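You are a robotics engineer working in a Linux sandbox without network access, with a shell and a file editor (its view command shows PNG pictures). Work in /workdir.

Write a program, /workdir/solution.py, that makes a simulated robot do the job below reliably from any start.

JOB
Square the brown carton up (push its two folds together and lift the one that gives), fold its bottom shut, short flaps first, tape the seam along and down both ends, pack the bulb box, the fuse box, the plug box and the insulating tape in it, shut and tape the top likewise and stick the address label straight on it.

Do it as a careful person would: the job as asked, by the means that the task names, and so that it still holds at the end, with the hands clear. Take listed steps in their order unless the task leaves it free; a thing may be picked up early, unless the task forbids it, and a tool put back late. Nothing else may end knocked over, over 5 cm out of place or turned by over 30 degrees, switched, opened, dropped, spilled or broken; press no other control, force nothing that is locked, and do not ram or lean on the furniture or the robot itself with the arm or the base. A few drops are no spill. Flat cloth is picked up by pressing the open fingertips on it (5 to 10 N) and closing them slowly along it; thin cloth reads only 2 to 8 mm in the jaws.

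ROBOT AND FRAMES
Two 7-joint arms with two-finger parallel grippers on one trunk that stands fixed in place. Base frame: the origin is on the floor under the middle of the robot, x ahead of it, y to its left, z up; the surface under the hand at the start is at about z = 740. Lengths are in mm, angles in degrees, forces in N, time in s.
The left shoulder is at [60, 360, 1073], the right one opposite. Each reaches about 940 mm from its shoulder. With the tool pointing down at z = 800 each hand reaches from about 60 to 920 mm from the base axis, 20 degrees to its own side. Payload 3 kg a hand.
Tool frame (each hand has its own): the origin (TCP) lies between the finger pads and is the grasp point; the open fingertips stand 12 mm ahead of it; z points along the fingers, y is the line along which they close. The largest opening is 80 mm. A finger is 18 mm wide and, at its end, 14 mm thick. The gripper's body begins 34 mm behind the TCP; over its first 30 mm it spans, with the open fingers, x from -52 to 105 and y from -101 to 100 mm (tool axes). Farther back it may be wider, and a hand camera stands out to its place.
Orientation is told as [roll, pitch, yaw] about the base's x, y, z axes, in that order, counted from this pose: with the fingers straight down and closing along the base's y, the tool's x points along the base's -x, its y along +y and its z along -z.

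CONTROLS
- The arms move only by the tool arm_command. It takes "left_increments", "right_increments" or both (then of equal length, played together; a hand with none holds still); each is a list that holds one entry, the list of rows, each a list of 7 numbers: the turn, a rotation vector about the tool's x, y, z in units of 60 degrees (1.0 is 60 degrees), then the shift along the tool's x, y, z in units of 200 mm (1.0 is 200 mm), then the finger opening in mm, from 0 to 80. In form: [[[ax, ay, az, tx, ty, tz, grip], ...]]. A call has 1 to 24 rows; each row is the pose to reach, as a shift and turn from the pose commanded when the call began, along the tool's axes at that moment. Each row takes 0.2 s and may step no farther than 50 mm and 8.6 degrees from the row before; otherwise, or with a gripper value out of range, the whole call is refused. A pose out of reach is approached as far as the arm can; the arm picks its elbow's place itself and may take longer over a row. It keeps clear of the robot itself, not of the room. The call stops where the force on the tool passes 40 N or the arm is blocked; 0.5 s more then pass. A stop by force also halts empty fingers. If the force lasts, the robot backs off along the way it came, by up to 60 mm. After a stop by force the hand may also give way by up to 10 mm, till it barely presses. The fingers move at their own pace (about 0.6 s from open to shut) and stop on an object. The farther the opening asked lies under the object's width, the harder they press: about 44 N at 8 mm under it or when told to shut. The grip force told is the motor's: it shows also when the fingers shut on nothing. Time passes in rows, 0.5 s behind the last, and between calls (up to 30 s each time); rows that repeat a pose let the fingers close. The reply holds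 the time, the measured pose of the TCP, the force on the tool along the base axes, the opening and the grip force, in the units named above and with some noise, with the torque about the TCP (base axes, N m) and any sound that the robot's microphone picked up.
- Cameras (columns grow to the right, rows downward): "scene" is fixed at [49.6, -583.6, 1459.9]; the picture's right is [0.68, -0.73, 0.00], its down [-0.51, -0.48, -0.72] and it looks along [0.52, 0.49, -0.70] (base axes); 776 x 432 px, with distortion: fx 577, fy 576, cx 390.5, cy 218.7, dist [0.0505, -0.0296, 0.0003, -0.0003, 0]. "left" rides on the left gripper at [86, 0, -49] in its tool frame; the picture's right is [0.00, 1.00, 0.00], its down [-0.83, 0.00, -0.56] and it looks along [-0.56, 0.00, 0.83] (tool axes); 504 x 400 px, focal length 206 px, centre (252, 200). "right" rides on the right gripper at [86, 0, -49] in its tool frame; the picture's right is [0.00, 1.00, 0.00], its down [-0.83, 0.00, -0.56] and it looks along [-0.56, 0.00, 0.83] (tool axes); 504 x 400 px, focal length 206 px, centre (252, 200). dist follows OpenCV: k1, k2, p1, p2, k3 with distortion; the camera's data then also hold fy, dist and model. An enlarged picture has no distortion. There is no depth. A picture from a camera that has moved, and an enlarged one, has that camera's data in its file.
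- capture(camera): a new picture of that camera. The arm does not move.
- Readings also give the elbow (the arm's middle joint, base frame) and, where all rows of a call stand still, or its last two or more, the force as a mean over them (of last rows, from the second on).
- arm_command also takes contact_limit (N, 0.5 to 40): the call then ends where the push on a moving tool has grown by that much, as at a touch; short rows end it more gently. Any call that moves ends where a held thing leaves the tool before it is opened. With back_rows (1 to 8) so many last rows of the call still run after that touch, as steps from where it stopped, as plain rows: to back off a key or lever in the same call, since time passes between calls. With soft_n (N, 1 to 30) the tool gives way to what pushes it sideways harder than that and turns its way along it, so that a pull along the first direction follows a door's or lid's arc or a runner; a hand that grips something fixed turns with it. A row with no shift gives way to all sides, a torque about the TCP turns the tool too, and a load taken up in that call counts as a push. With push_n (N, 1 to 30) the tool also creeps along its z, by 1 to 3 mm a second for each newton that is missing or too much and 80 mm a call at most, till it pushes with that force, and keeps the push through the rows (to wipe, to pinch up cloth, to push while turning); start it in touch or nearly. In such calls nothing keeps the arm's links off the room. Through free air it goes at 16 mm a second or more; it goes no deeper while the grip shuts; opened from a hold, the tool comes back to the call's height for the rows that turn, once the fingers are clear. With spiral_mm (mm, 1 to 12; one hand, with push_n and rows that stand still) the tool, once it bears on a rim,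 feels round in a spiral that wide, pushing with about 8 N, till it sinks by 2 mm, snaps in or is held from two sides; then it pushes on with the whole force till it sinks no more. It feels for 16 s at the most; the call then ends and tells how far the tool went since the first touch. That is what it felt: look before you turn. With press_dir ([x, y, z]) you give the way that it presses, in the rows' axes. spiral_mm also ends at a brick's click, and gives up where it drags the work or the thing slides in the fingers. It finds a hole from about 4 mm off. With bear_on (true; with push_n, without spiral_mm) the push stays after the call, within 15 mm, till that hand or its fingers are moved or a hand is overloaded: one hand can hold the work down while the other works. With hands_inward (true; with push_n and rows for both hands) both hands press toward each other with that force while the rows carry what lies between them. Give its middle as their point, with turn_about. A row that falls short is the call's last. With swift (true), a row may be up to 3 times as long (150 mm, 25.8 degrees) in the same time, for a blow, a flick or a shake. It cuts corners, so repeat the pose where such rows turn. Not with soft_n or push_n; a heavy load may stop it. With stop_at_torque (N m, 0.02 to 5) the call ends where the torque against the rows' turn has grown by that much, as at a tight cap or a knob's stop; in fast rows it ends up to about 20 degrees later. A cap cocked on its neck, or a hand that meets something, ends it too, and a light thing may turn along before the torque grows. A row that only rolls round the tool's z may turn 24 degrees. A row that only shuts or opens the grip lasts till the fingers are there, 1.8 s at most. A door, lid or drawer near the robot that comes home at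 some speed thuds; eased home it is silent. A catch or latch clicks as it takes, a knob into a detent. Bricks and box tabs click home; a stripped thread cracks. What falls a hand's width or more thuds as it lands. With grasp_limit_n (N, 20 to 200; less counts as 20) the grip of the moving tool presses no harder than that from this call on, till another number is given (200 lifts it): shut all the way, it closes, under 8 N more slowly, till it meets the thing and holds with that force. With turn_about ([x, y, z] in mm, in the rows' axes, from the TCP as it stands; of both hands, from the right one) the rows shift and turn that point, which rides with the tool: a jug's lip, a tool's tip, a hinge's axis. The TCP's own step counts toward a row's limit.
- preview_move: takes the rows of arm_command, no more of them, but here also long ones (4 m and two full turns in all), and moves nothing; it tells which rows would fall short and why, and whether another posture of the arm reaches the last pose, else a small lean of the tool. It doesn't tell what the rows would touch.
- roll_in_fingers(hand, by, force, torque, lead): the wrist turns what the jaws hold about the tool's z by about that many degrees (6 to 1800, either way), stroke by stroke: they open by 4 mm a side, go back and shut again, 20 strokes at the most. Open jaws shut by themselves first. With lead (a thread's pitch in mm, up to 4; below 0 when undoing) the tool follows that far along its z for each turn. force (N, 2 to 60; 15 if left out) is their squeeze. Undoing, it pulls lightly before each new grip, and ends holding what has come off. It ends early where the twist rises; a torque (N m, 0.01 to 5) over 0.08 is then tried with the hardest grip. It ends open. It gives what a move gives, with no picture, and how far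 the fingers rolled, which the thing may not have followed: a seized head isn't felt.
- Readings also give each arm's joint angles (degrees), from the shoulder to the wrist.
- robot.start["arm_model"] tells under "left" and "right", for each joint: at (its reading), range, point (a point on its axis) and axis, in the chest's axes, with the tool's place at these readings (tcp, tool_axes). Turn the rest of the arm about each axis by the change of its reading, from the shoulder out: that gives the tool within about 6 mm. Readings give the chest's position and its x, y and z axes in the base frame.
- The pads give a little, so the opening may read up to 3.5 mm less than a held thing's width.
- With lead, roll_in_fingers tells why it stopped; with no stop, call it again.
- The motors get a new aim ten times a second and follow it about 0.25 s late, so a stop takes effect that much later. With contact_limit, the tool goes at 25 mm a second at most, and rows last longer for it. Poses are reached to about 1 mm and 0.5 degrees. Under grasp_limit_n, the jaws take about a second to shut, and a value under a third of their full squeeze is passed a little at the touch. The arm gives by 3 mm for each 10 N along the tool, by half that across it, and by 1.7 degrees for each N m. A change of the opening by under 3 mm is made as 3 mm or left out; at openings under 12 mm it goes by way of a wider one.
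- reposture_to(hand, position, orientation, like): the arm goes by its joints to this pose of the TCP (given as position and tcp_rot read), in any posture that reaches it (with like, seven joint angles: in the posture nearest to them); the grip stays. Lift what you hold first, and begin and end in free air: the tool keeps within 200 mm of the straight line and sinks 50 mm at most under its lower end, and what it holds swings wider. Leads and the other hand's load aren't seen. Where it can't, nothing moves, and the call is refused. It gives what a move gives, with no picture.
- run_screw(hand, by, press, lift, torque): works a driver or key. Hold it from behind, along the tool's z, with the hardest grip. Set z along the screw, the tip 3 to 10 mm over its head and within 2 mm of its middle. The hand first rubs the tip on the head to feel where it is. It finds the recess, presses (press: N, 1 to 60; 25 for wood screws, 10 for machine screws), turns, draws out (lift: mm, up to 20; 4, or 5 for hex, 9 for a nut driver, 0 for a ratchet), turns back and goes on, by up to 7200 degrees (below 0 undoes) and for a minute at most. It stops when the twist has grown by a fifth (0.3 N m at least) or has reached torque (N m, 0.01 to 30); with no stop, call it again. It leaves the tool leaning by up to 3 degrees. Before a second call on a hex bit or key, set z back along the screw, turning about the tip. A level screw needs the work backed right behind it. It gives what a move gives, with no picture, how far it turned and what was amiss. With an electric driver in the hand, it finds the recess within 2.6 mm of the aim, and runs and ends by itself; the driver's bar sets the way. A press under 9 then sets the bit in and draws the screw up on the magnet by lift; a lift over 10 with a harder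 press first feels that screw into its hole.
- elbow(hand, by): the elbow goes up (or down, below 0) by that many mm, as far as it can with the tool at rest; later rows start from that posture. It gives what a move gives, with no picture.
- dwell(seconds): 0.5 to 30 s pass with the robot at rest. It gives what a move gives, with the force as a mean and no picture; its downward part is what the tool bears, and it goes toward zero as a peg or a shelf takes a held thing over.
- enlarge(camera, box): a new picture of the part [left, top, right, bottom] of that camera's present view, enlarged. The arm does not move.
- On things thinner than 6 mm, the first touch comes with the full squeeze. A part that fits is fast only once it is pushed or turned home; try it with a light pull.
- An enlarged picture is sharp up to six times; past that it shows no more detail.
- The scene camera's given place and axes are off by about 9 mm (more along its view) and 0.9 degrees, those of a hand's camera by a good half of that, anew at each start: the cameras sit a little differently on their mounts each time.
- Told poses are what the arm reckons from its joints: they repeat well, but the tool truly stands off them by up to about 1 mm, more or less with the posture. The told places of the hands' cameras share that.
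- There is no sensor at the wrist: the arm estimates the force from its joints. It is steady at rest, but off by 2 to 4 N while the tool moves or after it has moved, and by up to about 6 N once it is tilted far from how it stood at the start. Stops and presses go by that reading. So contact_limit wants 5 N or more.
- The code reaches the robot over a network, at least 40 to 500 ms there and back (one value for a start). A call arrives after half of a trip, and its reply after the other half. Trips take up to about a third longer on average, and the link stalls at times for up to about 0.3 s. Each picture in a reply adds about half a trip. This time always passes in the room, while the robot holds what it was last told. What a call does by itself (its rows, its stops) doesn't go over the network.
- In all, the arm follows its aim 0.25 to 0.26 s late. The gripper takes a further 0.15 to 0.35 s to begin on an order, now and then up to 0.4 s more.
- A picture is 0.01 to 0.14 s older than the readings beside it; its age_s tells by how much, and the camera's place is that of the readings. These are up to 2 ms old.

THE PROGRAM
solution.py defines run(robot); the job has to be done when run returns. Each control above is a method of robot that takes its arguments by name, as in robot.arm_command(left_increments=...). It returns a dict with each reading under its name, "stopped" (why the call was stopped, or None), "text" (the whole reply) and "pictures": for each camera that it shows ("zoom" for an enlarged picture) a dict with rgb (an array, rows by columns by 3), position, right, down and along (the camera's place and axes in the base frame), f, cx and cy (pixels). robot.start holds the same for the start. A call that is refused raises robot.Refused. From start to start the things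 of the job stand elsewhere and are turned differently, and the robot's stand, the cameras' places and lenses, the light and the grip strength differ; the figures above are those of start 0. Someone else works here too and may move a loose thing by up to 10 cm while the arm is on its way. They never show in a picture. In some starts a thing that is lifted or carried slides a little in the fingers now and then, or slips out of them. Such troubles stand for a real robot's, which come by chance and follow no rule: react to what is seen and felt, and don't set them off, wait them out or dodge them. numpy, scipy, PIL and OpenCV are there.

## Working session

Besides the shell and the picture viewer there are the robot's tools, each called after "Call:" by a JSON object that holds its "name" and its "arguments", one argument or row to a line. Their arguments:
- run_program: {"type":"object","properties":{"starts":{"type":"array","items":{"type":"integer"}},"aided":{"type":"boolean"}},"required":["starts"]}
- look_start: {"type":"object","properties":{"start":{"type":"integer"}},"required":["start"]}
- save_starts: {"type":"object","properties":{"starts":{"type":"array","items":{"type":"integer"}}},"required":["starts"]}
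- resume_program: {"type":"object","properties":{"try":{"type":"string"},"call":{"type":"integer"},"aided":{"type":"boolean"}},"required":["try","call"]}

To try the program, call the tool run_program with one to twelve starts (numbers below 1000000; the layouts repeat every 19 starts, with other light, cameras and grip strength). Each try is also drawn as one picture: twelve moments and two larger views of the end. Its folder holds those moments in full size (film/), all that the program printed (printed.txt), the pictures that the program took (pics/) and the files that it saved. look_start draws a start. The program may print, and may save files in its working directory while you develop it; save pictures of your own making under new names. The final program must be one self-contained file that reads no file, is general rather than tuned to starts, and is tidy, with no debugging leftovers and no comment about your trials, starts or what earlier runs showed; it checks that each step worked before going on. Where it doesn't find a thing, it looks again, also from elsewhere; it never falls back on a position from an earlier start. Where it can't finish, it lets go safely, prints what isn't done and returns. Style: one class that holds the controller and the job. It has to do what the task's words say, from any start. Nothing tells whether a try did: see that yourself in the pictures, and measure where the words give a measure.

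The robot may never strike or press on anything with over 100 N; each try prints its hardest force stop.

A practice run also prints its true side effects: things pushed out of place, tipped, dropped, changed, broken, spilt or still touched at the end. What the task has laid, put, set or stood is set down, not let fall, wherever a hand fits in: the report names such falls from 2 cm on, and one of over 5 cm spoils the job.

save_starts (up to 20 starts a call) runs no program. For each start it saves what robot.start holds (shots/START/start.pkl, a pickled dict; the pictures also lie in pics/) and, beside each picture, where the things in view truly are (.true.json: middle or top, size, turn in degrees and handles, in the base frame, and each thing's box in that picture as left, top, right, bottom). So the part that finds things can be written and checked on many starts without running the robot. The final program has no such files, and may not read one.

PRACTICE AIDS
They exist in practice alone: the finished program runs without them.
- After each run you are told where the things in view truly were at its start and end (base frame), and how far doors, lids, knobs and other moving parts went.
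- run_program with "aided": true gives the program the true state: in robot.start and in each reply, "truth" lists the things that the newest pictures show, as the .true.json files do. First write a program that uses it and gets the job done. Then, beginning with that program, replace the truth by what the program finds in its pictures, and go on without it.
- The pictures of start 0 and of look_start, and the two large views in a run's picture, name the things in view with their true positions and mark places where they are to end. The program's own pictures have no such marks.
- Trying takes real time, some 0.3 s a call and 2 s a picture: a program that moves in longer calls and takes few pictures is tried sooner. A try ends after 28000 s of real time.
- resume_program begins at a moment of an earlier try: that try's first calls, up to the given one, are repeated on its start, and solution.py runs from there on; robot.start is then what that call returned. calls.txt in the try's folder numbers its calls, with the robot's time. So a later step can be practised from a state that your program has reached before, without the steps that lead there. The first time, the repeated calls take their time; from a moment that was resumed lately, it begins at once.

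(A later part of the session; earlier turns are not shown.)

```bash
cd /workdir && sed -n 421,820p src/d_job.py
```

```text
            self.stage([{'right': over((150, 60, 14), (0, 60, 14), (220, 60))}], ('tape gun', 'carton'))
            if self.find_near('right', 'tape gun') < 10:
                self.play([{'right': over((150, 44, 14), (40, 44, 14))}])
                if self.move(right=over((0, 44, 14)), step=8, options={'contact_limit': 12}):
                    self.play([{'right': over((0, 30, 14)), 'hold': 2}, {'right': over((0, 30)), 'step': 3, 'hold': 2}])
                    self.grip('right', 0, grasp_limit_n=200)
                    if abs(self.opening('right') - 22) < 2.5:
                        if self.gun_home is None:
                            self.gun_home = self.places['tape gun']
                        self.pick_up('right', 'tape gun')
                        self.hold_gun(GUN_SEAT)
                        return self.play([{'right': over((40, 0)), 'step': 8}, {'right': over((220, 0)), 'step': 25}])
                self.retrace()
            self.find_again('tape gun')
        raise RuntimeError('cannot take the tape gun')

    def see_gun(self):
        """Measures with the left camera how the hanging gun lies in the jaws.  False if it isn't seen."""
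        position, axes = self.pose('right')

        def build(seat):
            return moved(held_gun_shape(seat), position, axes), None

        ahead = np.degrees(np.arctan2(axes[1, 1], axes[0, 1]))
        self.face(position - 40 * UP, (300, 360), ahead + vec(-30, -15, 0), (0, 15, 30), ['left'],
                  right=[self.aim['right']])
        views = [self.look('left', build(self.seat)[0], 40)]
        fits = [self.fit(views, build, self.seat + (slid, 0, turned), (12, 5, 8), (), (14, 9, 5, 3))
                for slid in (0, -15) for turned in (0, -10, 10)]
        seat, seen, good = max(fits, key=lambda fit: fit[2].sum())
        if good.sum() < 0.4 * (seen.sum() + 10):
            return False
        self.hold_gun(seat)
        return True

    def return_gun(self):
        def over(*rows):
            return [self.over_gun(self.gun_home, *row) for row in rows]

        self.stage([{'right': over((220, 0), (100, 0))}])
        self.play([{'right': over((45, 0))}])
        self.move(right=over((0, 0)), step=4, hold=2, options={'contact_limit': 12, 'grasp_limit_n': 200})
        self.grip('right', 34)
        self.put_down('right', 'tape gun', self.gun_home)
        self.play([{'right': [shifted(self.aim['right'], -8 * heading(self.gun_home[2]), 44)], 'step': 4},
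                   {'right': over((150, 44, 14)), 'step': 20}])
        if self.find_near('right', 'tape gun') > 25:
            self.find_again('tape gun')
        self.gun_home = None

    def stroke(self, pry):
        """Draws one length of tape.  The roller feels for the carton's top and for its near end."""
        frame = self.frame_of(False)

        def poses(*rows):
            return at_place([{'right': [self.rolling(*row) for row in np.broadcast(*rows)]}], frame)[0]['right']

        self.stage(at_place(self.taping(pry), frame))
        self.see_gun()
        self.stage(at_place(self.taping(pry), frame))
        self.grip('right', 0, grasp_limit_n=28)
        self.play(at_place(self.taping_up(pry), frame))
        levels, walls = np.arange(19, 2, -1.5), np.arange(-3, 16, 1.5) - ROLLER_OUT
        level = levels[self.feel('right', poses(96, levels, -11), lambda force, _: force[2] > 8.5)]
        self.play(at_place(self.taping_along(level), frame))
        wall = walls[self.feel('right', poses(walls, -7, -72),
                               lambda force, parted: parted > 0.5 or force @ heading(frame[2]) < -9)]
        self.play(at_place(self.taping_down(wall, pry), frame))

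    def tape_seen(self, end):
        """Whether tape covers one half of the seam, and on how many of three spots down that end it lies."""
        frame = self.frame_of(False) + (0, 0, 90 - 90 * end)
        origin, axes = vec(frame[0], frame[1], self.top()), yawed(frame[2])
        wall = HALF_LENGTH + CARD
        corner = origin + axes @ vec(wall, 0, -10)
        hand = self.face(corner, (230, 280), frame[2] + 180 + vec(-60, -30, 0, 30, 60), (45, 55))
        view = self.look(hand, [solid(corner, ORIGIN)], 110)

        def taped(x, z):
            """Whether the colour changes at one edge of the band at least."""
            points = np.array([[(x, y + dy, z + dz) for dy in range(-3, 4) for dz in (-2, 0, 2)]
                               for y in (-34, -14, 14, 34)])
            colours = np.median(self.sample(view['chroma'], self.project(view, origin + points @ axes.T), np.nan), 1)
            return (np.linalg.norm(colours[[1, 2]] - colours[[0, 3]], axis=1) > 0.17).any()

        return all(taped(x, 0) for x in range(15, 101, 17)), sum(taped(wall, z) for z in (-13, -30, -48))

    def tape(self):
        """Tapes the seam, pressing harder each time that a tail came out short."""
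        self.take_gun()
        self.strokes += 1
        self.stroke(9 + 4 * self.strokes)
        self.return_gun()
        self.see_carton({'flaps': SHUT}, {})
        return all(seam and tail >= min(5 - self.strokes, 3) for seam, tail in map(self.tape_seen, (1, -1)))

    # ------------------------------------------------------------------ packing

    def packing_costs(self, places):
        """How well the goods can be brought to a carton at each of the places."""
        puts = {hand: np.min([self.rate([{hand: [(vec(0, 10 * k, z), yawed(-90 * k) @ FINGERS_DOWN @ about(LEFT, 18), 60)
                                                  for z in (990, 800)]}], places)[0] for k in (-1, 1)], 0)
                for hand in HANDS}
        costs = 0
        for name in GOODS:
            x, y, _ = self.places[name]
            spots = [(x, y, yaw) for yaw in range(0, 360, 45)]
            picks = {hand: np.sort(self.rate([{hand: [(UP * z, FINGERS_DOWN, 60) for z in (980, 790)]}], spots,
                                             but=list(self.things))[0])[2] for hand in HANDS}
            costs += np.minimum(np.min([picks[hand] + puts[hand] for hand in HANDS], 0), 30) / 2
            costs += penalty(np.linalg.norm(places[:, :2] - (x, y), axis=1), 260, 120) / 2
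        return costs

    def inside_costs(self, points):
        """How tight the open carton is for sets of points that come down into it.  The long flaps give."""
        frame = self.frame_of(False)
        _, aside, above = np.abs((points - vec(*frame[:2], 0)) @ yawed(frame[2])).T
        beyond, above = aside - HALF_WIDTH, above - self.top()
        least, most = (np.maximum(-beyond, above * sin(angle) - beyond * cos(angle)).min(0) for angle in (50, 78))
        return penalty(most, 10, 2) + 0.25 * np.maximum(3 - least, 0)

    def transfers(self, name, source, spot, yaws, longest=100):
        """Ways to take one of the goods from a place and set it on a spot, with the hand at one of the yaws
        there: (cost, hand, grasp, release, the thing's place after it), the best first."""
        size, round_, inside = self.sizes[name], name == 'insulating tape', spot[2] > TABLE
        others = self.obstacles(name, 'carton') + [solid((0, 0, TABLE - 56), (2000, 2000, 50))]
        carton = placed(self.shape_of('carton'), self.places['carton'])
        ways = []
        for turn in range(0, 360, 30 if round_ else 90):
            length, width = size[:2] if turn % 180 == 0 else size[1::-1]
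            if width > 70 or length > longest:
                continue
            opening = min(80, width + 20)
            reach = 0 if round_ else length / 2 - 12
            holds = list(itertools.product(range(0, 31, 5), np.unique(np.linspace(-reach, reach, 7)), (-4, 1)))

            def poses(point, yaw):
                return [(point + max(size[2] + rise, 18) * UP - offset * heading(yaw),
                         yawed(yaw) @ FINGERS_DOWN @ about(LEFT, pitch), opening) for pitch, offset, rise in holds]

            def tightness(some, within):
                points = np.array([position + hand_points(opening) @ axes.T for position, axes, _ in some])
                if within:
                    return penalty(gaps(points, others).min(1), 9, 2) + self.inside_costs(points)
                rooms = gaps(points + UP * np.arange(0, 71, 14)[:, None, None, None], others + carton)
                return penalty(rooms.min((0, 2)), 9, 2)

            grasps = poses(vec(source[0], source[1], TABLE), source[2] + turn)
            taking = tightness(grasps, False) + np.abs(holds - vec(0, 0, -4)) @ (0.02, 0.05, 0.6) + 0.04 * width
            for yaw in yaws * bool(taking.min() < NO_GO):
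                releases = poses(spot, yaw)
                costs = taking + tightness(releases, inside)
                best = costs.argmin()
                for hand in HANDS * bool(costs[best] < NO_GO):
                    reaching = sum(self.cost_of([{hand: [self.over(pose), pose]}], self.small_things())
                                   for pose in (grasps[best], releases[best]))
                    ways.append((costs[best] + reaching, hand, grasps[best], releases[best], vec(*spot[:2], yaw - turn)))
        return sorted((way for way in ways if way[0] < NO_GO), key=lambda way: way[0])

    @staticmethod
    def small_things():
        return (*GOODS, 'carton', 'label')

    @staticmethod
    def over(pose):
        return shifted(pose, UP * (975 - pose[0][2]))

    def packings(self, name, source):
        aside, under, longest = SLOTS[name]
        frame = self.frame_of(False)
        spot = frame * (1, 1, 0) + aside * heading(frame[2] + 90) + (TABLE + CARD + (self.sizes[under][2] if under else 0)) * UP
        return self.transfers(name, source, spot, [frame[2] - 90, frame[2] + 90], longest)

    def next_transfer(self, name):
        """The way into the carton, or to a free spot from where there is one.  Also gives which of the two."""
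        source = self.places[name]
        direct = self.packings(name, source)
        if direct and direct[0][0] < 28:
            return direct[0], True
        frame = self.frame_of(False)
        spots = np.array([(x, y, TABLE) for x in np.arange(self.desk + 55, 700, 25) for y in np.arange(-200, 300, 25)])
        costs = (penalty(gaps(spots + 10 * UP, self.obstacles(name)), 110, 50)
                 + 0.01 * np.linalg.norm(spots[:, :2] - (450, frame[1] + 200), axis=1))
        best = (direct[0][0], direct[0], True) if direct else (2 * NO_GO, None, False)
        for _ in range(5):
            spot = spots[costs.argmin()]
            costs[np.linalg.norm(spots - spot, axis=1) < 60] += NO_GO
            for way in self.transfers(name, source, spot, [-90, -45, 0, 45, 90])[:6]:
                onward = self.packings(name, way[4])
                if onward and way[0] + onward[0][0] + 8 < best[0]:
                    best = (way[0] + onward[0][0] + 8, way, False)
            if best[0] < 30:
                break
        if best[1] is None:
            raise RuntimeError('cannot take the ' + name)
        return best[1:]

    def take(self, name, hand, grasp):
        """Looks at one of the goods from close by and lifts it.  False if it has to be tried anew."""
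        self.stage([{hand: [self.over(grasp), grasp]}], self.small_things())
        self.play([{hand: [shifted(grasp, 110 * UP)]}])
        before = self.places[name]
        if self.find_near(hand, name) < 6:
            turn = yawed(self.places[name][2] - before[2])
            grasp = self.places[name] * (1, 1, 0) + turn @ (grasp[0] - before * (1, 1, 0)), turn @ grasp[1], grasp[2]
            self.play([{hand: [shifted(grasp, 35 * UP)]}])
            if self.move(step=8, options={'contact_limit': 9}, **{hand: [grasp]}):
                self.grip(hand, 0, grasp_limit_n=20)
                if min(abs(self.opening(hand) - side) for side in self.sizes[name][:2]) < 5:
                    self.pick_up(hand, name, grasp)
                    self.loads[hand] = np.array([(0, 0, 10, 55)])
                    self.play([{hand: [shifted(self.over(grasp), 0, 0)]}])
                    return True
        self.retrace()
        self.find_again(name)
        return False

    def set_down(self, name, hand, release, place):
        """Lowers one of the goods till it bears on something.  It must not stand out of the carton."""
        self.stage([{hand: [shifted(self.over(release), 0, 0), shifted(release, 0, 0)]}], self.small_things())
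        self.play([{hand: [shifted(release, 150 * UP, 0)]}])
        self.move(step=8, hold=2, options={'contact_limit': 14}, **{hand: [shifted(release, UP, 0)]})
        if not self.holds(hand) or self.aim[hand][0][2] > release[0][2] + 15:
            raise RuntimeError('the ' + name + ' does not go down')
        opening = min(self.opening(hand) + 16, 80)
        self.grip(hand, opening, grasp_limit_n=200)
        self.put_down(hand, name, place)
        self.play([{hand: [shifted(self.over(release), 0, opening)], 'step': 20}])

    def pack(self, name):
        for _ in range(4):
            if name in self.packed:
                break
            (_, hand, grasp, release, place), inside = self.next_transfer(name)
            if self.take(name, hand, grasp):
                self.set_down(name, hand, release, place)
                if inside:
                    del self.things[name]
                    if not self.find_inside([self.look(hand)], name):
                        self.find_again(name)
        return name in self.packed

    # ------------------------------------------------------------------ the label

    @staticmethod
    def label_pose(edge, flip, x, z, pitch, opening):
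        """Fingers one over the other, their tips so far beyond and above the label's near edge."""
        axes = axes_from(vec(cos(pitch), 0, -sin(pitch)), flip * vec(sin(pitch), 0, cos(pitch)))
        return touching(edge + vec(x, 0, z), axes, vec(0, 0, 12), opening)

    def label_taking(self, hand, flip):
        def tips(*rows):
            return [self.label_pose(vec(-57, 0, LABEL_LEVEL), flip, x, z, 38, opening) for x, z, opening in rows]

        return [{hand: tips((-50, 110, 30), (-35, 3, 30)), 'step': 15}, {hand: tips((14, 0, 30)), 'step': 5, 'hold': 1},
                {hand: tips((19, 12, 30)), 'step': 4}, {hand: tips((19, 13, 0)), 'hold': 6},
                {hand: tips((21, 28, 0), (27, 38, 0), (29, 51, 0), (35, 62, 0)), 'step': 4},
                {hand: tips((35, 150, 0)), 'step': 8}]

    def label_laying(self, hand, flip):
        def tips(*rows):
            return [self.label_pose(vec(-57, LABEL_ASIDE, self.top()), flip, *row) for row in rows]

        return [{hand: tips((48, 150, 38, 0), (48, 80, 38, 0)), 'step': 6, 'hold': 1},
                {hand: tips((47, 72, 38, 0), (36, 62, 38, 0), (30, 50, 40, 0), (28, 38, 42, 0), (26, 28, 46, 0),
                            (26, 20, 50, 0)), 'step': 3, 'hold': 1},
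                {hand: tips((26, 20, 50, 12)), 'hold': 3}, {hand: tips((0, 45, 50, 12)), 'step': 3},
                {hand: tips((-30, 110, 50, 12)), 'step': 10}]

    def label_pressing(self, hand, flip):
        """Both fingertips on each third of the label."""
        def tips(x, z):
            return touching(vec(x, LABEL_ASIDE, self.top() + z), yawed(90 - 90 * flip) @ FINGERS_DOWN, 12 * UP, 24)

        return [{hand: [tips(x, z) for z in heights]} for x in (-42, 0, 42) for heights in ((25, 6), (-6,), (25,))]

    def label_seen(self):
        """The label's place on the carton, from the carton's own; None if it isn't seen there."""
        frame = self.frame_of(False)
        hand = self.face(vec(*frame[:2], self.top()), (260, 320), range(-60, 61, 30), (75, 85))
        view = self.look(hand, self.things['carton'], 20)
        shape = [solid((0, 0, self.top() - TABLE), (57, 38, 0.2), colour='white')]
        _, place = self.locate([view], shape, frame, 90, 45, 10)
        return None if place is None else (place - frame) @ yawed(frame[2])

    def label(self):
        if self.label_seen() is None:
            hand = self.face(vec(*self.places['label'][:2], LABEL_LEVEL), (220, 280), range(-60, 61, 30), (65, 80))
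            if self.find_near(hand, 'label') > 10:
                self.find_again('label')
            self.lay_label()
        place = self.label_seen()
        if place is None:
            return False
        frame = self.frame_of(False)
        frame += yawed(frame[2]) @ (place - LABEL_ASIDE * LEFT)
        legs = min((at_place(self.label_pressing(hand, flip), frame) for hand in HANDS for flip in (1, -1)),
                   key=self.cost_of)
        hand, = legs[0]
        self.stage(legs)
        for near, down, up in zip(legs[::3], legs[1::3], legs[2::3]):
            self.play([dict(near, hold=2)])
            self.feel(hand, rows_between(self.aim, down, 1.5, 1)[hand], lambda force, _: force[2] > 9)
            self.play([up])
        self.rise()
        if abs(place[2]) > 5:
            print(f'The label sits {abs(place[2]):.0f} degrees askew.')
        return True

    def lay_label(self):
        frame = self.frame_of(False)
        hand, flip = min(itertools.product(HANDS, (1, -1)), key=lambda way: (
            self.rate(self.label_taking(*way), [self.places['label']], 60, but=['label'])[0][0]
            + self.rate(self.label_laying(*way), [frame], 60)[0][0]))
        self.perform(at_place(self.label_taking(hand, flip), self.places['label']), ('label', 'carton'))
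        self.held = (hand, 'label', None)
        self.loads[hand] = np.array([(0, -flip * 30, 45, 55)])
        self.stage(at_place(self.label_laying(hand, flip), frame))
        self.see_label(hand, flip)
        self.perform(at_place(self.label_laying(hand, flip), frame))
        self.held, self.loads[hand] = None, NO_LOAD

    def see_label(self, hand, flip):
        pass

    # ------------------------------------------------------------------ the job

    def pick_up(self, hand, name, grasp=None):
        self.held = (hand, name, grasp)
        del self.things[name]

    def put_down(self, hand, name, place):
        self.held, self.loads[hand], self.trail = None, NO_LOAD, []
        self.note(name, place)

    def holds(self, hand):
        return self.opening(hand) > 10 and self.now[hand + '_grip_force'] > 5

    def let_go(self):
        """Takes the hands off the work, puts back what they hold, and finds what they have dropped."""
        self.now = self.robot.dwell(seconds=1)
        self.rise()
        if self.held:
            hand, name, grasp = self.held
            if not self.holds(hand):
                self.grip(hand, 80, grasp_limit_n=200)
                self.held, self.loads[hand] = None, NO_LOAD
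                if name != 'label':
                    self.places[name] = vec(*self.aim[hand][0][:2], 0)
                    self.find_again(name)
            elif name in GOODS:
                self.set_down(name, hand, grasp, self.places[name])
            else:
                self.return_gun()
        if self.desk:
            self.see_carton({}, *[{'flaps': SHUT}] * (self.flaps.min() > 35))

    def attempt(self, step):
        """Runs a step and tells whether it has worked."""
        for action in (step, self.let_go, self.let_go):
            try:
                return bool(action())
            except (RuntimeError, self.robot.Refused) as trouble:
                print(f'Trouble: {trouble}')
        return False

    def steps(self):
        def shutting(end):
            return [(f'folding the short {end} flaps', self.fold_short), (f'folding the long {end} flaps', self.fold_long),
                    (f'taping the {end}', self.tape)]

        return [('finding the things', self.survey), ('squaring the carton', self.square_up),
                ('standing it up', self.stand_up), *shutting('bottom'), ('tipping it on end', self.tip_on_end),
                ('tipping it upright', self.tip_upright), ('spreading the flaps', self.spread_flaps),
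                *[(f'packing the {name}', functools.partial(self.pack, name)) for name in GOODS],
                ('raising the flaps', self.raise_flaps), *shutting('top'), ('sticking the label on', self.label),
                ('clearing the hands', self.clear)]

    def clear(self):
        self.stage([])
        return True

    def run(self):
        steps = self.steps()
        for number, (_, step) in enumerate(steps):
            if not any(self.attempt(step) for _ in range(4)):
                print('Not done: ' + ', '.join(name for name, _ in steps[number:-1]) + '.')
                self.attempt(self.clear)
                return


def run(robot):
    Packer(robot).run()
```

```bash
cd /workdir && cat src/dev.py mk.py lg.py
```

```text
# ======================= development only =======================
import os, pickle, base64, time, traceback, re
np.set_printoptions(linewidth=250, suppress=True, precision=1)
class Logged:
    def __init__(s, robot):
        s._r = robot; s.start = robot.start; s.Refused = robot.Refused; s.f = open('log.txt', 'w'); s.n = CFG.get('call', 0); s.truth = {}
        s._t(robot.start)
    def _t(s, r):
        t = r.get('truth')
        if t:
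            for x in (t['things'] if isinstance(t, dict) else t): s.truth[x['name'].replace('brown carton ', '')] = dict(x, n=s.n)
    def note(s, *a): print('#', re.sub(r' +', ' ', ' '.join(map(str, a))).replace('[ ', '[').replace('. ', ' ').replace('.]', ']'), file=s.f, flush=True)
    def __getattr__(s, name):
        fn = getattr(s._r, name)
        def call(**kw):
            s.n += 1
            try: r = fn(**kw)
            except Exception as e:
                print(s.n, name, 'EXC', e, file=s.f, flush=True); raise
            s._t(r)
            hs = [h for h in HANDS if h + '_increments' in kw or kw.get('hand') == h] or (HANDS if name == 'dwell' else [])
            o = {k: v for k, v in kw.items() if 'incr' not in k and k not in ('position', 'orientation', 'like', 'hand', 'box')}
            line = f"{s.n} {name[:7]} t{r.get('time') or 0:.0f} {o or ''} {'STOP ' + r['stopped'] if r.get('stopped') else ''}"
            I = lambda v: [int(round(x)) for x in v]
            for h in hs: line += f" |{h[0]} {I(r[h+'_position'])} {I(r[h+'_tcp_rot'])} F{I(r[h+'_force'])} T{r[h+'_torque']} w{r[h+'_gripper_width']} g{r[h+'_grip_force']:.0f} q{I(r[h+'_joint angles'])}".replace(', ', ' ')
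            extra = [l for l in r['text'].split('\n') if l and not l.startswith(('time', 'left_', 'right_', 'chest', 'left joints', 'right joints', 'truth', 'stops so far'))]
            if extra and name not in ('capture', 'enlarge'): line += ' >>' + ' / '.join(extra)[:300]
            print(line, file=s.f, flush=True)
            return r
        return call
STATE = ('aim', 'loads', 'mounts', 'things', 'places', 'desk', 'stance', 'skew', 'flaps', 'lens', 'chains', 'layout', 'sizes', 'packed')
class Dev(Packer):
    def __init__(s, robot):
        s.L = Logged(robot); s.log = s.L.note; s.saved = []
        if 'state' in CFG:
            st = pickle.loads(base64.b64decode(CFG['state'])); s.chain_of = lambda start, h: st['chains'][h]
            s.L.start = dict(robot.start, pictures=st['lens'])
            Packer.__init__(s, s.L); s.__dict__.update(st)
        else:
            Packer.__init__(s, s.L); s.layout = None
    def true_place(s, name):
        t = s.L.truth.get({'tape gun': 'red tape gun', 'label': 'address label', 'leaflet': 'carton leaflet', 'carton': 'brown carton'}.get(name, name))
        if not t: return None
        c, yaw = vec(*t['centre']), t['yaw']
        if name == 'tape gun': c = c - 55 * heading(yaw) - 18 * heading(yaw + 90)
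        if name == 'label': yaw += 90
        if name == 'leaflet': yaw += 90; c = c - 96 * heading(yaw)
        if name == 'carton':
            b = s.L.truth.get('back wall')
            if not b or b['n'] != t['n']: return None
            c = (c + b['centre']) / 2
        return vec(c[0], c[1], yaw)
    def error(s, name):
        t = s.true_place(name)
        if t is None: return vec(0, 0, 0)
        e = s.places[name] - t; e[2] = wrap(e[2], 180) * (name != 'insulating tape'); return e
    def angles_now(s):
        T = {k: v for k, v in s.L.truth.items() if v['n'] >= s.L.n - 1 and 'now' in v}
        side = 'bottom' if s.stance == 'inverted' else 'top'
        g = lambda k: '%.0f' % T[k]['now'] if k in T else '-'
        c = s.L.truth.get('brown carton', {})
        return 'W' + '/'.join(g(k + ' wall') for k in ('left', 'back', 'right')) + ' F' + '/'.join(g(f'{k} {side} flap') for k in ('front', 'right', 'back', 'left')) + f" z{c.get('centre', [0] * 3)[2]} tilt{c.get('tilt')}"
    def peek(s, tag='', camera='right'):
        s.L.capture(camera=camera); s.log('peek', tag, s.angles_now())
    def look(s, hand, *a, **k):
        v = Packer.look(s, hand, *a, **k); v['n'] = s.L.n; return v
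    def keep(s, tag, views, **extra):
        pickle.dump(dict(extra, views=[{k: (x.astype(np.uint8) if k == 'rgb' else x) for k, x in v.items() if k not in ('chroma', 'likeness')} for v in views],
                         state={k: getattr(s, k) for k in STATE}, truth=s.L.truth), open(f'v{s.L.n:03d}_{tag}.pkl', 'wb'))
    def survey(s):
        Packer.survey(s)
        t = s.L.truth.get('red tape gun')
        if t: s.layout = min(GUNS, key=lambda k: np.abs(vec(*GUNS[k]) - t['centre'][:2]).sum())
        s.log('survey layout', s.layout, 'desk', s.desk, *[f'{n}{s.error(n)}' for n in s.places if np.abs(s.error(n)).max() > 2.5])
        return True
    def measure_carton(s, views, *a, **g):
        s.keep('carton', views, args=a, guess=g); r = Packer.measure_carton(s, views, *a, **g); s.q.append('%s%.2f' % (g['stance'][:2], r[0])); return r
    def see_carton(s, *o):
        s.q = []; before = (o[0] if o else {}).get('place', s.places['carton'])
        try: Packer.see_carton(s, *o)
        finally: s.log('carton', s.stance, s.places['carton'], 'moved', s.places['carton'] - before, 'err', s.error('carton'), 'skew %.1f' % s.skew, s.flaps.round(), *s.q, s.angles_now())
    def locate(s, views, *a, **k):
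        r = Packer.locate(s, views, *a, **k); s.quality = r[0]; s.last_views = views; return r
    def find_near(s, hand, name, *a, **k):
        r = Packer.find_near(s, hand, name, *a, **k); s.log('near', name, '%.1f' % r, s.places[name], 'err', s.error(name), 'q%.2f' % s.quality)
        if r > 10: s.keep('near', s.last_views, name=name)
        return r
    def find_again(s, name):
        s.log('again', name)
        try: Packer.find_again(s, name)
        finally: s.keep('again', getattr(s, 'last_views', []), name=name); s.log('again', name, s.places[name], s.sizes.get(name), 'err', s.error(name), 'packed' * (name in s.packed))
    def find_inside(s, views, name):
        s.keep('inside', views, name=name); r = Packer.find_inside(s, views, name); t = s.L.truth.get(name)
        s.log('inside', name, r, (vec(*t['centre']) - s.places['carton'] * (1, 1, 0)) @ yawed(s.places['carton'][2]) if t else '', t and t['n'] == s.L.n); return r
    def keeping(s, tag, fn, *a, **extra):
        look = s.look
        def keep(*b):
            v = look(*b); s.keep(tag, [v], **extra); return v
        s.look = keep
        try: return fn(s, *a)
        finally: del s.look
    def see_gun(s):
        r = s.keeping('gun', Packer.see_gun, pose=s.pose('right'), seat=s.seat)
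        t = s.L.truth.get('red tape gun'); p, a = s.pose('right'); tr = None
        if t and t['n'] == s.L.n:
            c, h = (vec(*t['centre']) - p) @ a, (vec(*t['handles'][0]) - p) @ a
            piv = np.degrees(np.arctan2(c[2] - h[2], h[0] - c[0])); o = c - about(LEFT, piv) @ vec(-55, 18, 0); tr = vec(o[0], o[2], piv)
        s.log('gun', r, s.seat, 'true', tr, 'g%.0f' % s.now['right_grip_force']); return r
    def tape_seen(s, end):
        r = s.keeping('tape', Packer.tape_seen, end, end=end); s.log('tape', end, r[0], r[1]); return r
    def label_seen(s):
        r = s.keeping('label', Packer.label_seen); t = s.true_place('label'); f = s.frame_of(False)
        s.log('label', r, 'true', None if t is None else (t - f) @ yawed(f[2]), s.L.truth.get('address label', {}).get('centre')); return r
    def see_label(s, hand, flip):
        p, a = s.pose(hand); other = HANDS[hand == 'left']; vs = [s.look(hand)]
        try:
            s.face(p + 30 * a[:, 2] - 20 * UP, (220, 280), s.frame_of(False)[2] + vec(100, 120, 140) * SIDE[hand], (30, 45), [other], **{hand: [s.aim[hand]]})
            vs.append(s.look(other, [solid(p + 30 * a[:, 2] - 20 * UP, ORIGIN)], 100))
        except RuntimeError as e: s.log('no view', e)
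        s.keep('held', vs, pose=(p, a), flip=flip, hand=hand)
    def feel(s, hand, *a):
        r = Packer.feel(s, hand, *a); s.log('felt', r, 'w', s.opening(hand)); return r
    def station(s, *a, **k):
        p = Packer.station(s, *a, **k); s.log('station', p); return p
    def retrace(s): s.log('RETRACE'); Packer.retrace(s)
    def let_go(s):
        s.log('LETGO', s.held and s.held[:2])
        try: Packer.let_go(s)
        except Exception as e: s.log('FAIL', repr(e)[:150], '/'.join(f'{f.name}:{f.lineno}' for f in traceback.extract_tb(e.__traceback__)[1:])); raise
    def steps(s):
        def wrapped(i, name, step):
            def go():
                if not os.path.exists(f'state{i}.pkl'):
                    pickle.dump((s.L.n, {k: v for k, v in s.__dict__.items() if k not in ('robot', 'L', 'log', 'now', 'saved', 'chain_of', 'last_views', 'trail') and not callable(v)}), open(f'state{i}.pkl', 'wb'))
                s.log('PHASE', i, name)
                try: r = step()
                except Exception as e:
                    s.log('FAIL', repr(e)[:150], '/'.join(f'{f.name}:{f.lineno}' for f in traceback.extract_tb(e.__traceback__)[1:])); raise
                if not r: s.log('NOT OK')
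                return r
            return name, go
        a, b = CFG.get('first', 0), CFG.get('last', 99)
        return [wrapped(i, *x) if i <= b else wrapped(i, x[0], lambda: True) for i, x in enumerate(Packer.steps(s)) if a <= i <= b + 1]
def run(robot):
    try: globals().get('Exp', Dev)(robot).run()
    except Exception as e: print('CRASH', repr(e)[:200], '/'.join(f'{f.name}:{f.lineno}' for f in traceback.extract_tb(e.__traceback__)[-3:]))
"""mk.py [final] [last=N] [from=RUNDIR:PHASE] [exp=file]"""
import sys,json,pickle,base64,glob
A=dict(a.split('=') if '=' in a else (a,1) for a in sys.argv[1:])
src=''.join(open('src/'+f+'.py').read() for f in('a_head','b_motion','c_vision','c2_find','d_job'))
if 'final' not in A:
    C={}
    if 'last' in A: C['last']=int(A['last'])
    if 'from' in A:
        r,p=A['from'].split(':'); d=glob.glob(f'runs/{r}*')[0]; n,st=pickle.load(open(f'{d}/state{p}.pkl','rb'))
        C.update(first=int(p),call=n,state=base64.b64encode(pickle.dumps(st)).decode()); print(d.split('/')[1],'call',n)
    X=json.load(open('truth19.json'))
    src+=f"\nCFG={C!r}\nGUNS={ {int(k):v['red tape gun']['centre'][:2] for k,v in X.items()}!r}\n"+open('src/dev.py').read()
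    if 'exp' in A: src+=open(A['exp']).read()
compile(src,'solution.py','exec'); open('solution.py','w').write(src)
"""lg.py RUN [n] [width] [all|pattern] : notes (or all lines) of runs"""
import re,sys,glob
a=sys.argv[1:]+[None]*4; n=int(a[1] or 999); w=int(a[2] or 230)
for d in sorted(glob.glob('runs/%s*'%a[0])):
    out=[]
    for l in open(d+'/log.txt'):
        l=l.rstrip()
        if ' capture ' in l or ' enlarge ' in l: continue
        if a[3] in(None,'') and not (l[0]=='#' or 'STOP' in l or 'EXC' in l or ('>>' in l and 'rip' not in l)): continue
        if a[3] not in(None,'','all','q') and not re.search(a[3],l): continue
        for p in (r'; the commanded pose.*',r' q\[[^]]*\]' if a[3]!='q' else 'zzz',r' T\[[^]]*\]',r'arm_com ',r' \(the readings are from after the stop\)'): l=re.sub(p,'',l)
        out.append(re.sub(' +',' ',l)[:w])
    print('==',d[5:]); print('\n'.join(out[-n:]))
```

```bash
cd /workdir && ls runs | tail -14; python3 lg.py 074_start1 200 200 all | sed -n '/== 074_start1$/,/== 074_start15/p' | sed -n '/PHASE 5/,$p' | head -90
```

```text
071_start1
072_start1
072_start15
072_start2
072_start5
072_start6
072_start8
073_start6
074_start0
074_start1
074_start15
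074_start2
074_start3
074_start8
# PHASE 5 taping the bottom
248 repostu t472 |l [537 334 1134] [6 -1 -38] F[2 0 -1] w79.9 g0
249 repostu t473 |l [330 560 1129] [0 0 0] F[4 1 -1] w79.9 g0
250 repostu t475 |r [439 -562 1038] [6 -12 10] F[-2 1 -1] w79.9 g0
251 repostu t476 |r [472 -604 919] [0 -17 11] F[0 1 -1] w79.9 g0
# near tape gun 0.5 [461.8 -606.2 11 ] err [2.4 1.9 -0 ] q0.48
253 t478 |r [471 -604 810] [0 -18 11] F[0 1 1] w44.0 g0
254 t480 {'contact_limit': 12} |r [471 -604 769] [0 -17 11] F[-1 0 1] w44.0 g0
255 t482 |r [471 -604 769] [0 -17 11] F[-1 0 1] w30.0 g0
256 t484 |r [484 -602 769] [0 -17 11] F[-1 0 1] w30.1 g0
257 t485 {'grasp_limit_n': 200} |r [485 -602 769] [0 -17 11] F[-1 1 1] w22.0 g21
258 t487 |r [485 -601 808] [0 -17 11] F[0 1 -3] w22.0 g21
259 t489 |r [484 -602 989] [0 -17 11] F[1 2 -5] w22.0 g21
260 repostu t491 |l [528 412 1152] [15 -5 -1] F[0 0 -1] w79.9 g0
261 repostu t493 |l [602 84 1119] [16 -20 -8] F[0 0 0] w79.9 g0
262 repostu t494 |l [424 -268 1032] [0 -28 -12] F[0 2 0] w79.9 g0
263 repostu t496 |r [552 -533 1035] [17 -12 -6] F[-1 1 -4] w22.0 g22
264 repostu t497 |r [603 -435 1096] [32 1 -16] F[-1 1 -4] w22.0 g21
265 repostu t498 |r [620 -327 1179] [43 19 -16] F[0 1 -4] w22.0 g21
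266 repostu t500 |r [617 -246 1167] [42 38 -16] F[-3 1 -4] w22.0 g21
267 repostu t501 |r [600 -178 1173] [36 56 -18] F[-3 1 -5] w22.0 g21
268 repostu t502 |r [577 -128 1201] [20 72 -29] F[1 0 -5] w22.0 g21
269 repostu t504 |l [417 -264 1050] [31 -24 -67] F[2 1 -1] w79.9 g0
270 repostu t506 |l [407 -267 1075] [50 4 -109] F[-2 2 -2] w79.9 g0
271 repostu t508 |l [386 -274 1104] [50 42 -141] F[1 1 -2] w79.9 g0
272 repostu t509 |l [378 -228 1136] [-7 72 151] F[0 3 0] w79.9 g0
273 repostu t511 |l [370 -180 1154] [-78 44 77] F[-1 1 -1] w79.9 g0
274 repostu t512 |l [361 -130 1161] [-90 0 68] F[-1 1 -2] w79.9 g0
275 repostu t513 |r [577 -128 1201] [19 72 -30] F[-2 1 -4] w22.0 g21
276 t514 |l [361 -130 1161] [-90 0 68] F[-2 1 -2] w79.9 g0 |r [576 -128 1201] [20 72 -29] F[-2 1 -5] w22.0 g21
# gun True [24.1 -5.9 17.6] true [23.5 -7.1 18.3] g21
278 repostu t516 |r [577 -129 1200] [19 72 -30] F[-2 1 -4] w22.0 g21
279 repostu t518 |l [381 -132 1145] [-59 59 103] F[-1 1 -1] w79.9 g0
280 repostu t519 |l [392 -146 1130] [43 44 -138] F[0 1 -1] w79.9 g0
281 repostu t521 |l [410 -187 1112] [47 4 -104] F[0 3 -1] w79.9 g0
282 repostu t523 |l [422 -227 1077] [29 -24 -64] F[-1 1 1] w79.9 g0
283 repostu t524 |l [424 -268 1032] [0 -28 -12] F[0 1 -1] w79.9 g0
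284 t526 {'grasp_limit_n': 28} |r [577 -129 1200] [19 72 -30] F[-2 2 -7] w22.0 g22
285 t527 |l [424 -268 1033] [0 -28 -12] F[0 1 0] w79.9 g0 |r [577 -129 1200] [19 72 -30] F[-2 2 -7] w22.0 g21
286 t528 |l [424 -268 973] [0 -28 -12] F[1 1 2] w79.9 g0
287 t530 |l [424 -269 934] [0 -28 -12] F[3 0 10] w79.5 g0
288 t532 |r [574 -131 1046] [19 72 -30] F[-1 2 -4] w22.0 g20
289 t536 |r [568 -136 1047] [-26 71 -77] F[2 4 -4] w26.0 g20 >>heard: rip
290 t540 |r [568 -138 1083] [-26 70 -77] F[2 5 -7] w26.0 g22
291 t542 |r [570 -135 1083] [19 71 -30] F[-1 1 -4] w22.0 g21
292 t545 |r [534 -168 1115] [33 69 -17] F[-2 2 -5] w22.0 g22
293 t546 |r [533 -168 1112] [33 69 -16] F[-1 0 2] w22.0 g21
294 t547 |r [534 -168 1111] [33 69 -16] F[-2 0 7] w22.0 g21
# felt 1 w 22.0
295 t550 |r [500 -199 1111] [34 69 -15] F[2 3 5] w22.0 g20
296 t552 |l [424 -268 952] [0 -28 -12] F[1 1 -1] w79.9 g0
297 t554 |l [360 -124 992] [0 -28 -38] F[0 2 0] w79.9 g0
298 t559 |r [386 -302 1111] [34 68 -16] F[2 2 9] w22.0 g21 >>heard: snap
299 t562 |r [317 -364 1104] [66 51 13] F[1 0 -1] w22.0 g21
300 t564 |l [505 -196 982] [0 -28 -58] F[2 0 -1] w79.9 g0
301 t567 |l [505 -196 934] [0 -28 -58] F[1 2 8] w79.9 g0
302 t571 |r [246 -428 998] [84 18 24] F[-2 0 -4] w22.0 g21
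303 t572 |r [251 -426 998] [84 18 24] F[-4 -2 -3] w22.1 g20
304 t573 |r [253 -423 998] [84 18 24] F[-6 -2 -2] w22.5 g21
305 t574 |r [253 -422 998] [84 18 24] F[-6 -4 -4] w22.8 g21
# felt 1 w 22.8
306 t577 |r [254 -423 998] [84 1 25] F[-7 -4 -4] w28.4 g21
307 t581 |r [254 -422 963] [84 1 25] F[-5 -3 -2] w28.4 g22
308 t586 |r [287 -391 1051] [34 69 -16] F[-1 1 -6] w22.1 g21
309 t588 |r [302 -379 1052] [1 72 -47] F[-3 1 -4] w22.0 g21
310 t589 |r [301 -379 1188] [0 72 -47] F[-2 0 -7] w22.0 g21
311 t592 |l [505 -196 1062] [0 -28 -58] F[2 2 -2] w79.9 g0
312 repostu t594 |l [588 286 1131] [13 -10 -30] F[2 0 0] w79.9 g0
313 repostu t596 |l [330 559 1130] [0 0 0] F[2 1 0] w79.9 g0
314 repostu t597 |r [341 -415 1122] [26 52 -24] F[-2 -1 -4] w22.0 g20
315 repostu t598 |r [384 -458 1069] [29 31 -17] F[-1 3 -2] w22.0 g21
316 repostu t600 |r [426 -506 1028] [26 11 -12] F[-1 1 -3] w22.0 g21
317 repostu t601 |r [460 -555 1001] [16 -6 -3] F[-1 0 -3] w22.0 g21
318 repostu t602 |r [486 -602 990] [0 -18 11] F[0 2 -4] w22.0 g22
319 t604 |r [486 -602 815] [0 -18 11] F[-1 1 -6] w22.0 g21
320 t608 {'contact_limit': 12, 'grasp_limit_n': 200} |r [486 -602 770] [0 -18 11] F[0 0 -2] w22.0 g20
321 t610 |r [486 -602 770] [0 -18 11] F[-1 1 0] w34.0 g0
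322 t611 |r [478 -603 771] [0 -18 11] F[2 2 0] w44.0 g0
323 t613 |r [472 -604 920] [0 -18 11] F[0 1 1] w44.0 g0
# near tape gun 7.7 [469 -603.5 10.7] err [2.5 2.7 -0.3] q0.49
325 repostu t615 |l [506 287 1154] [7 2 -29] F[2 2 0] w79.9 g0
326 repostu t616 |l [391 -110 1119] [0 -1 -62] F[2 2 -1] w79.9 g0
327 repostu t618 |r [477 -435 1034] [5 -16 38] F[0 2 1] w44.0 g0
328 repostu t619 |r [383 -355 1119] [0 -1 58] F[0 0 -2] w44.0 g0
329 t621 |l [392 -108 1119] [0 -1 -62] F[2 -1 -1] w79.9 g0 |r [383 -355 1119] [0 -1 58] F[0 0 -2] w79.9 g0
# carton inverted [459.1 -236.2 -136.5] moved [0.3 -2.1 1.3] err [0.1 0.3 -0.5] skew -0.0 [91 87 85 80] in0.75 W90/90/90 F53/90/53/89 z866.0 tilt90
332 repostu t624 |l [517 -56 1074] [0 -11 -77] F[2 0 -1] w79.9 g0
333 repostu t625 |r [330 -560 1130] [0 0 0] F[-1 1 1] w79.9 g0
334 t626 |l [517 -57 1074] [0 -11 -77] F[2 -1 0] w79.9 g0
# tape 1 False 1
```

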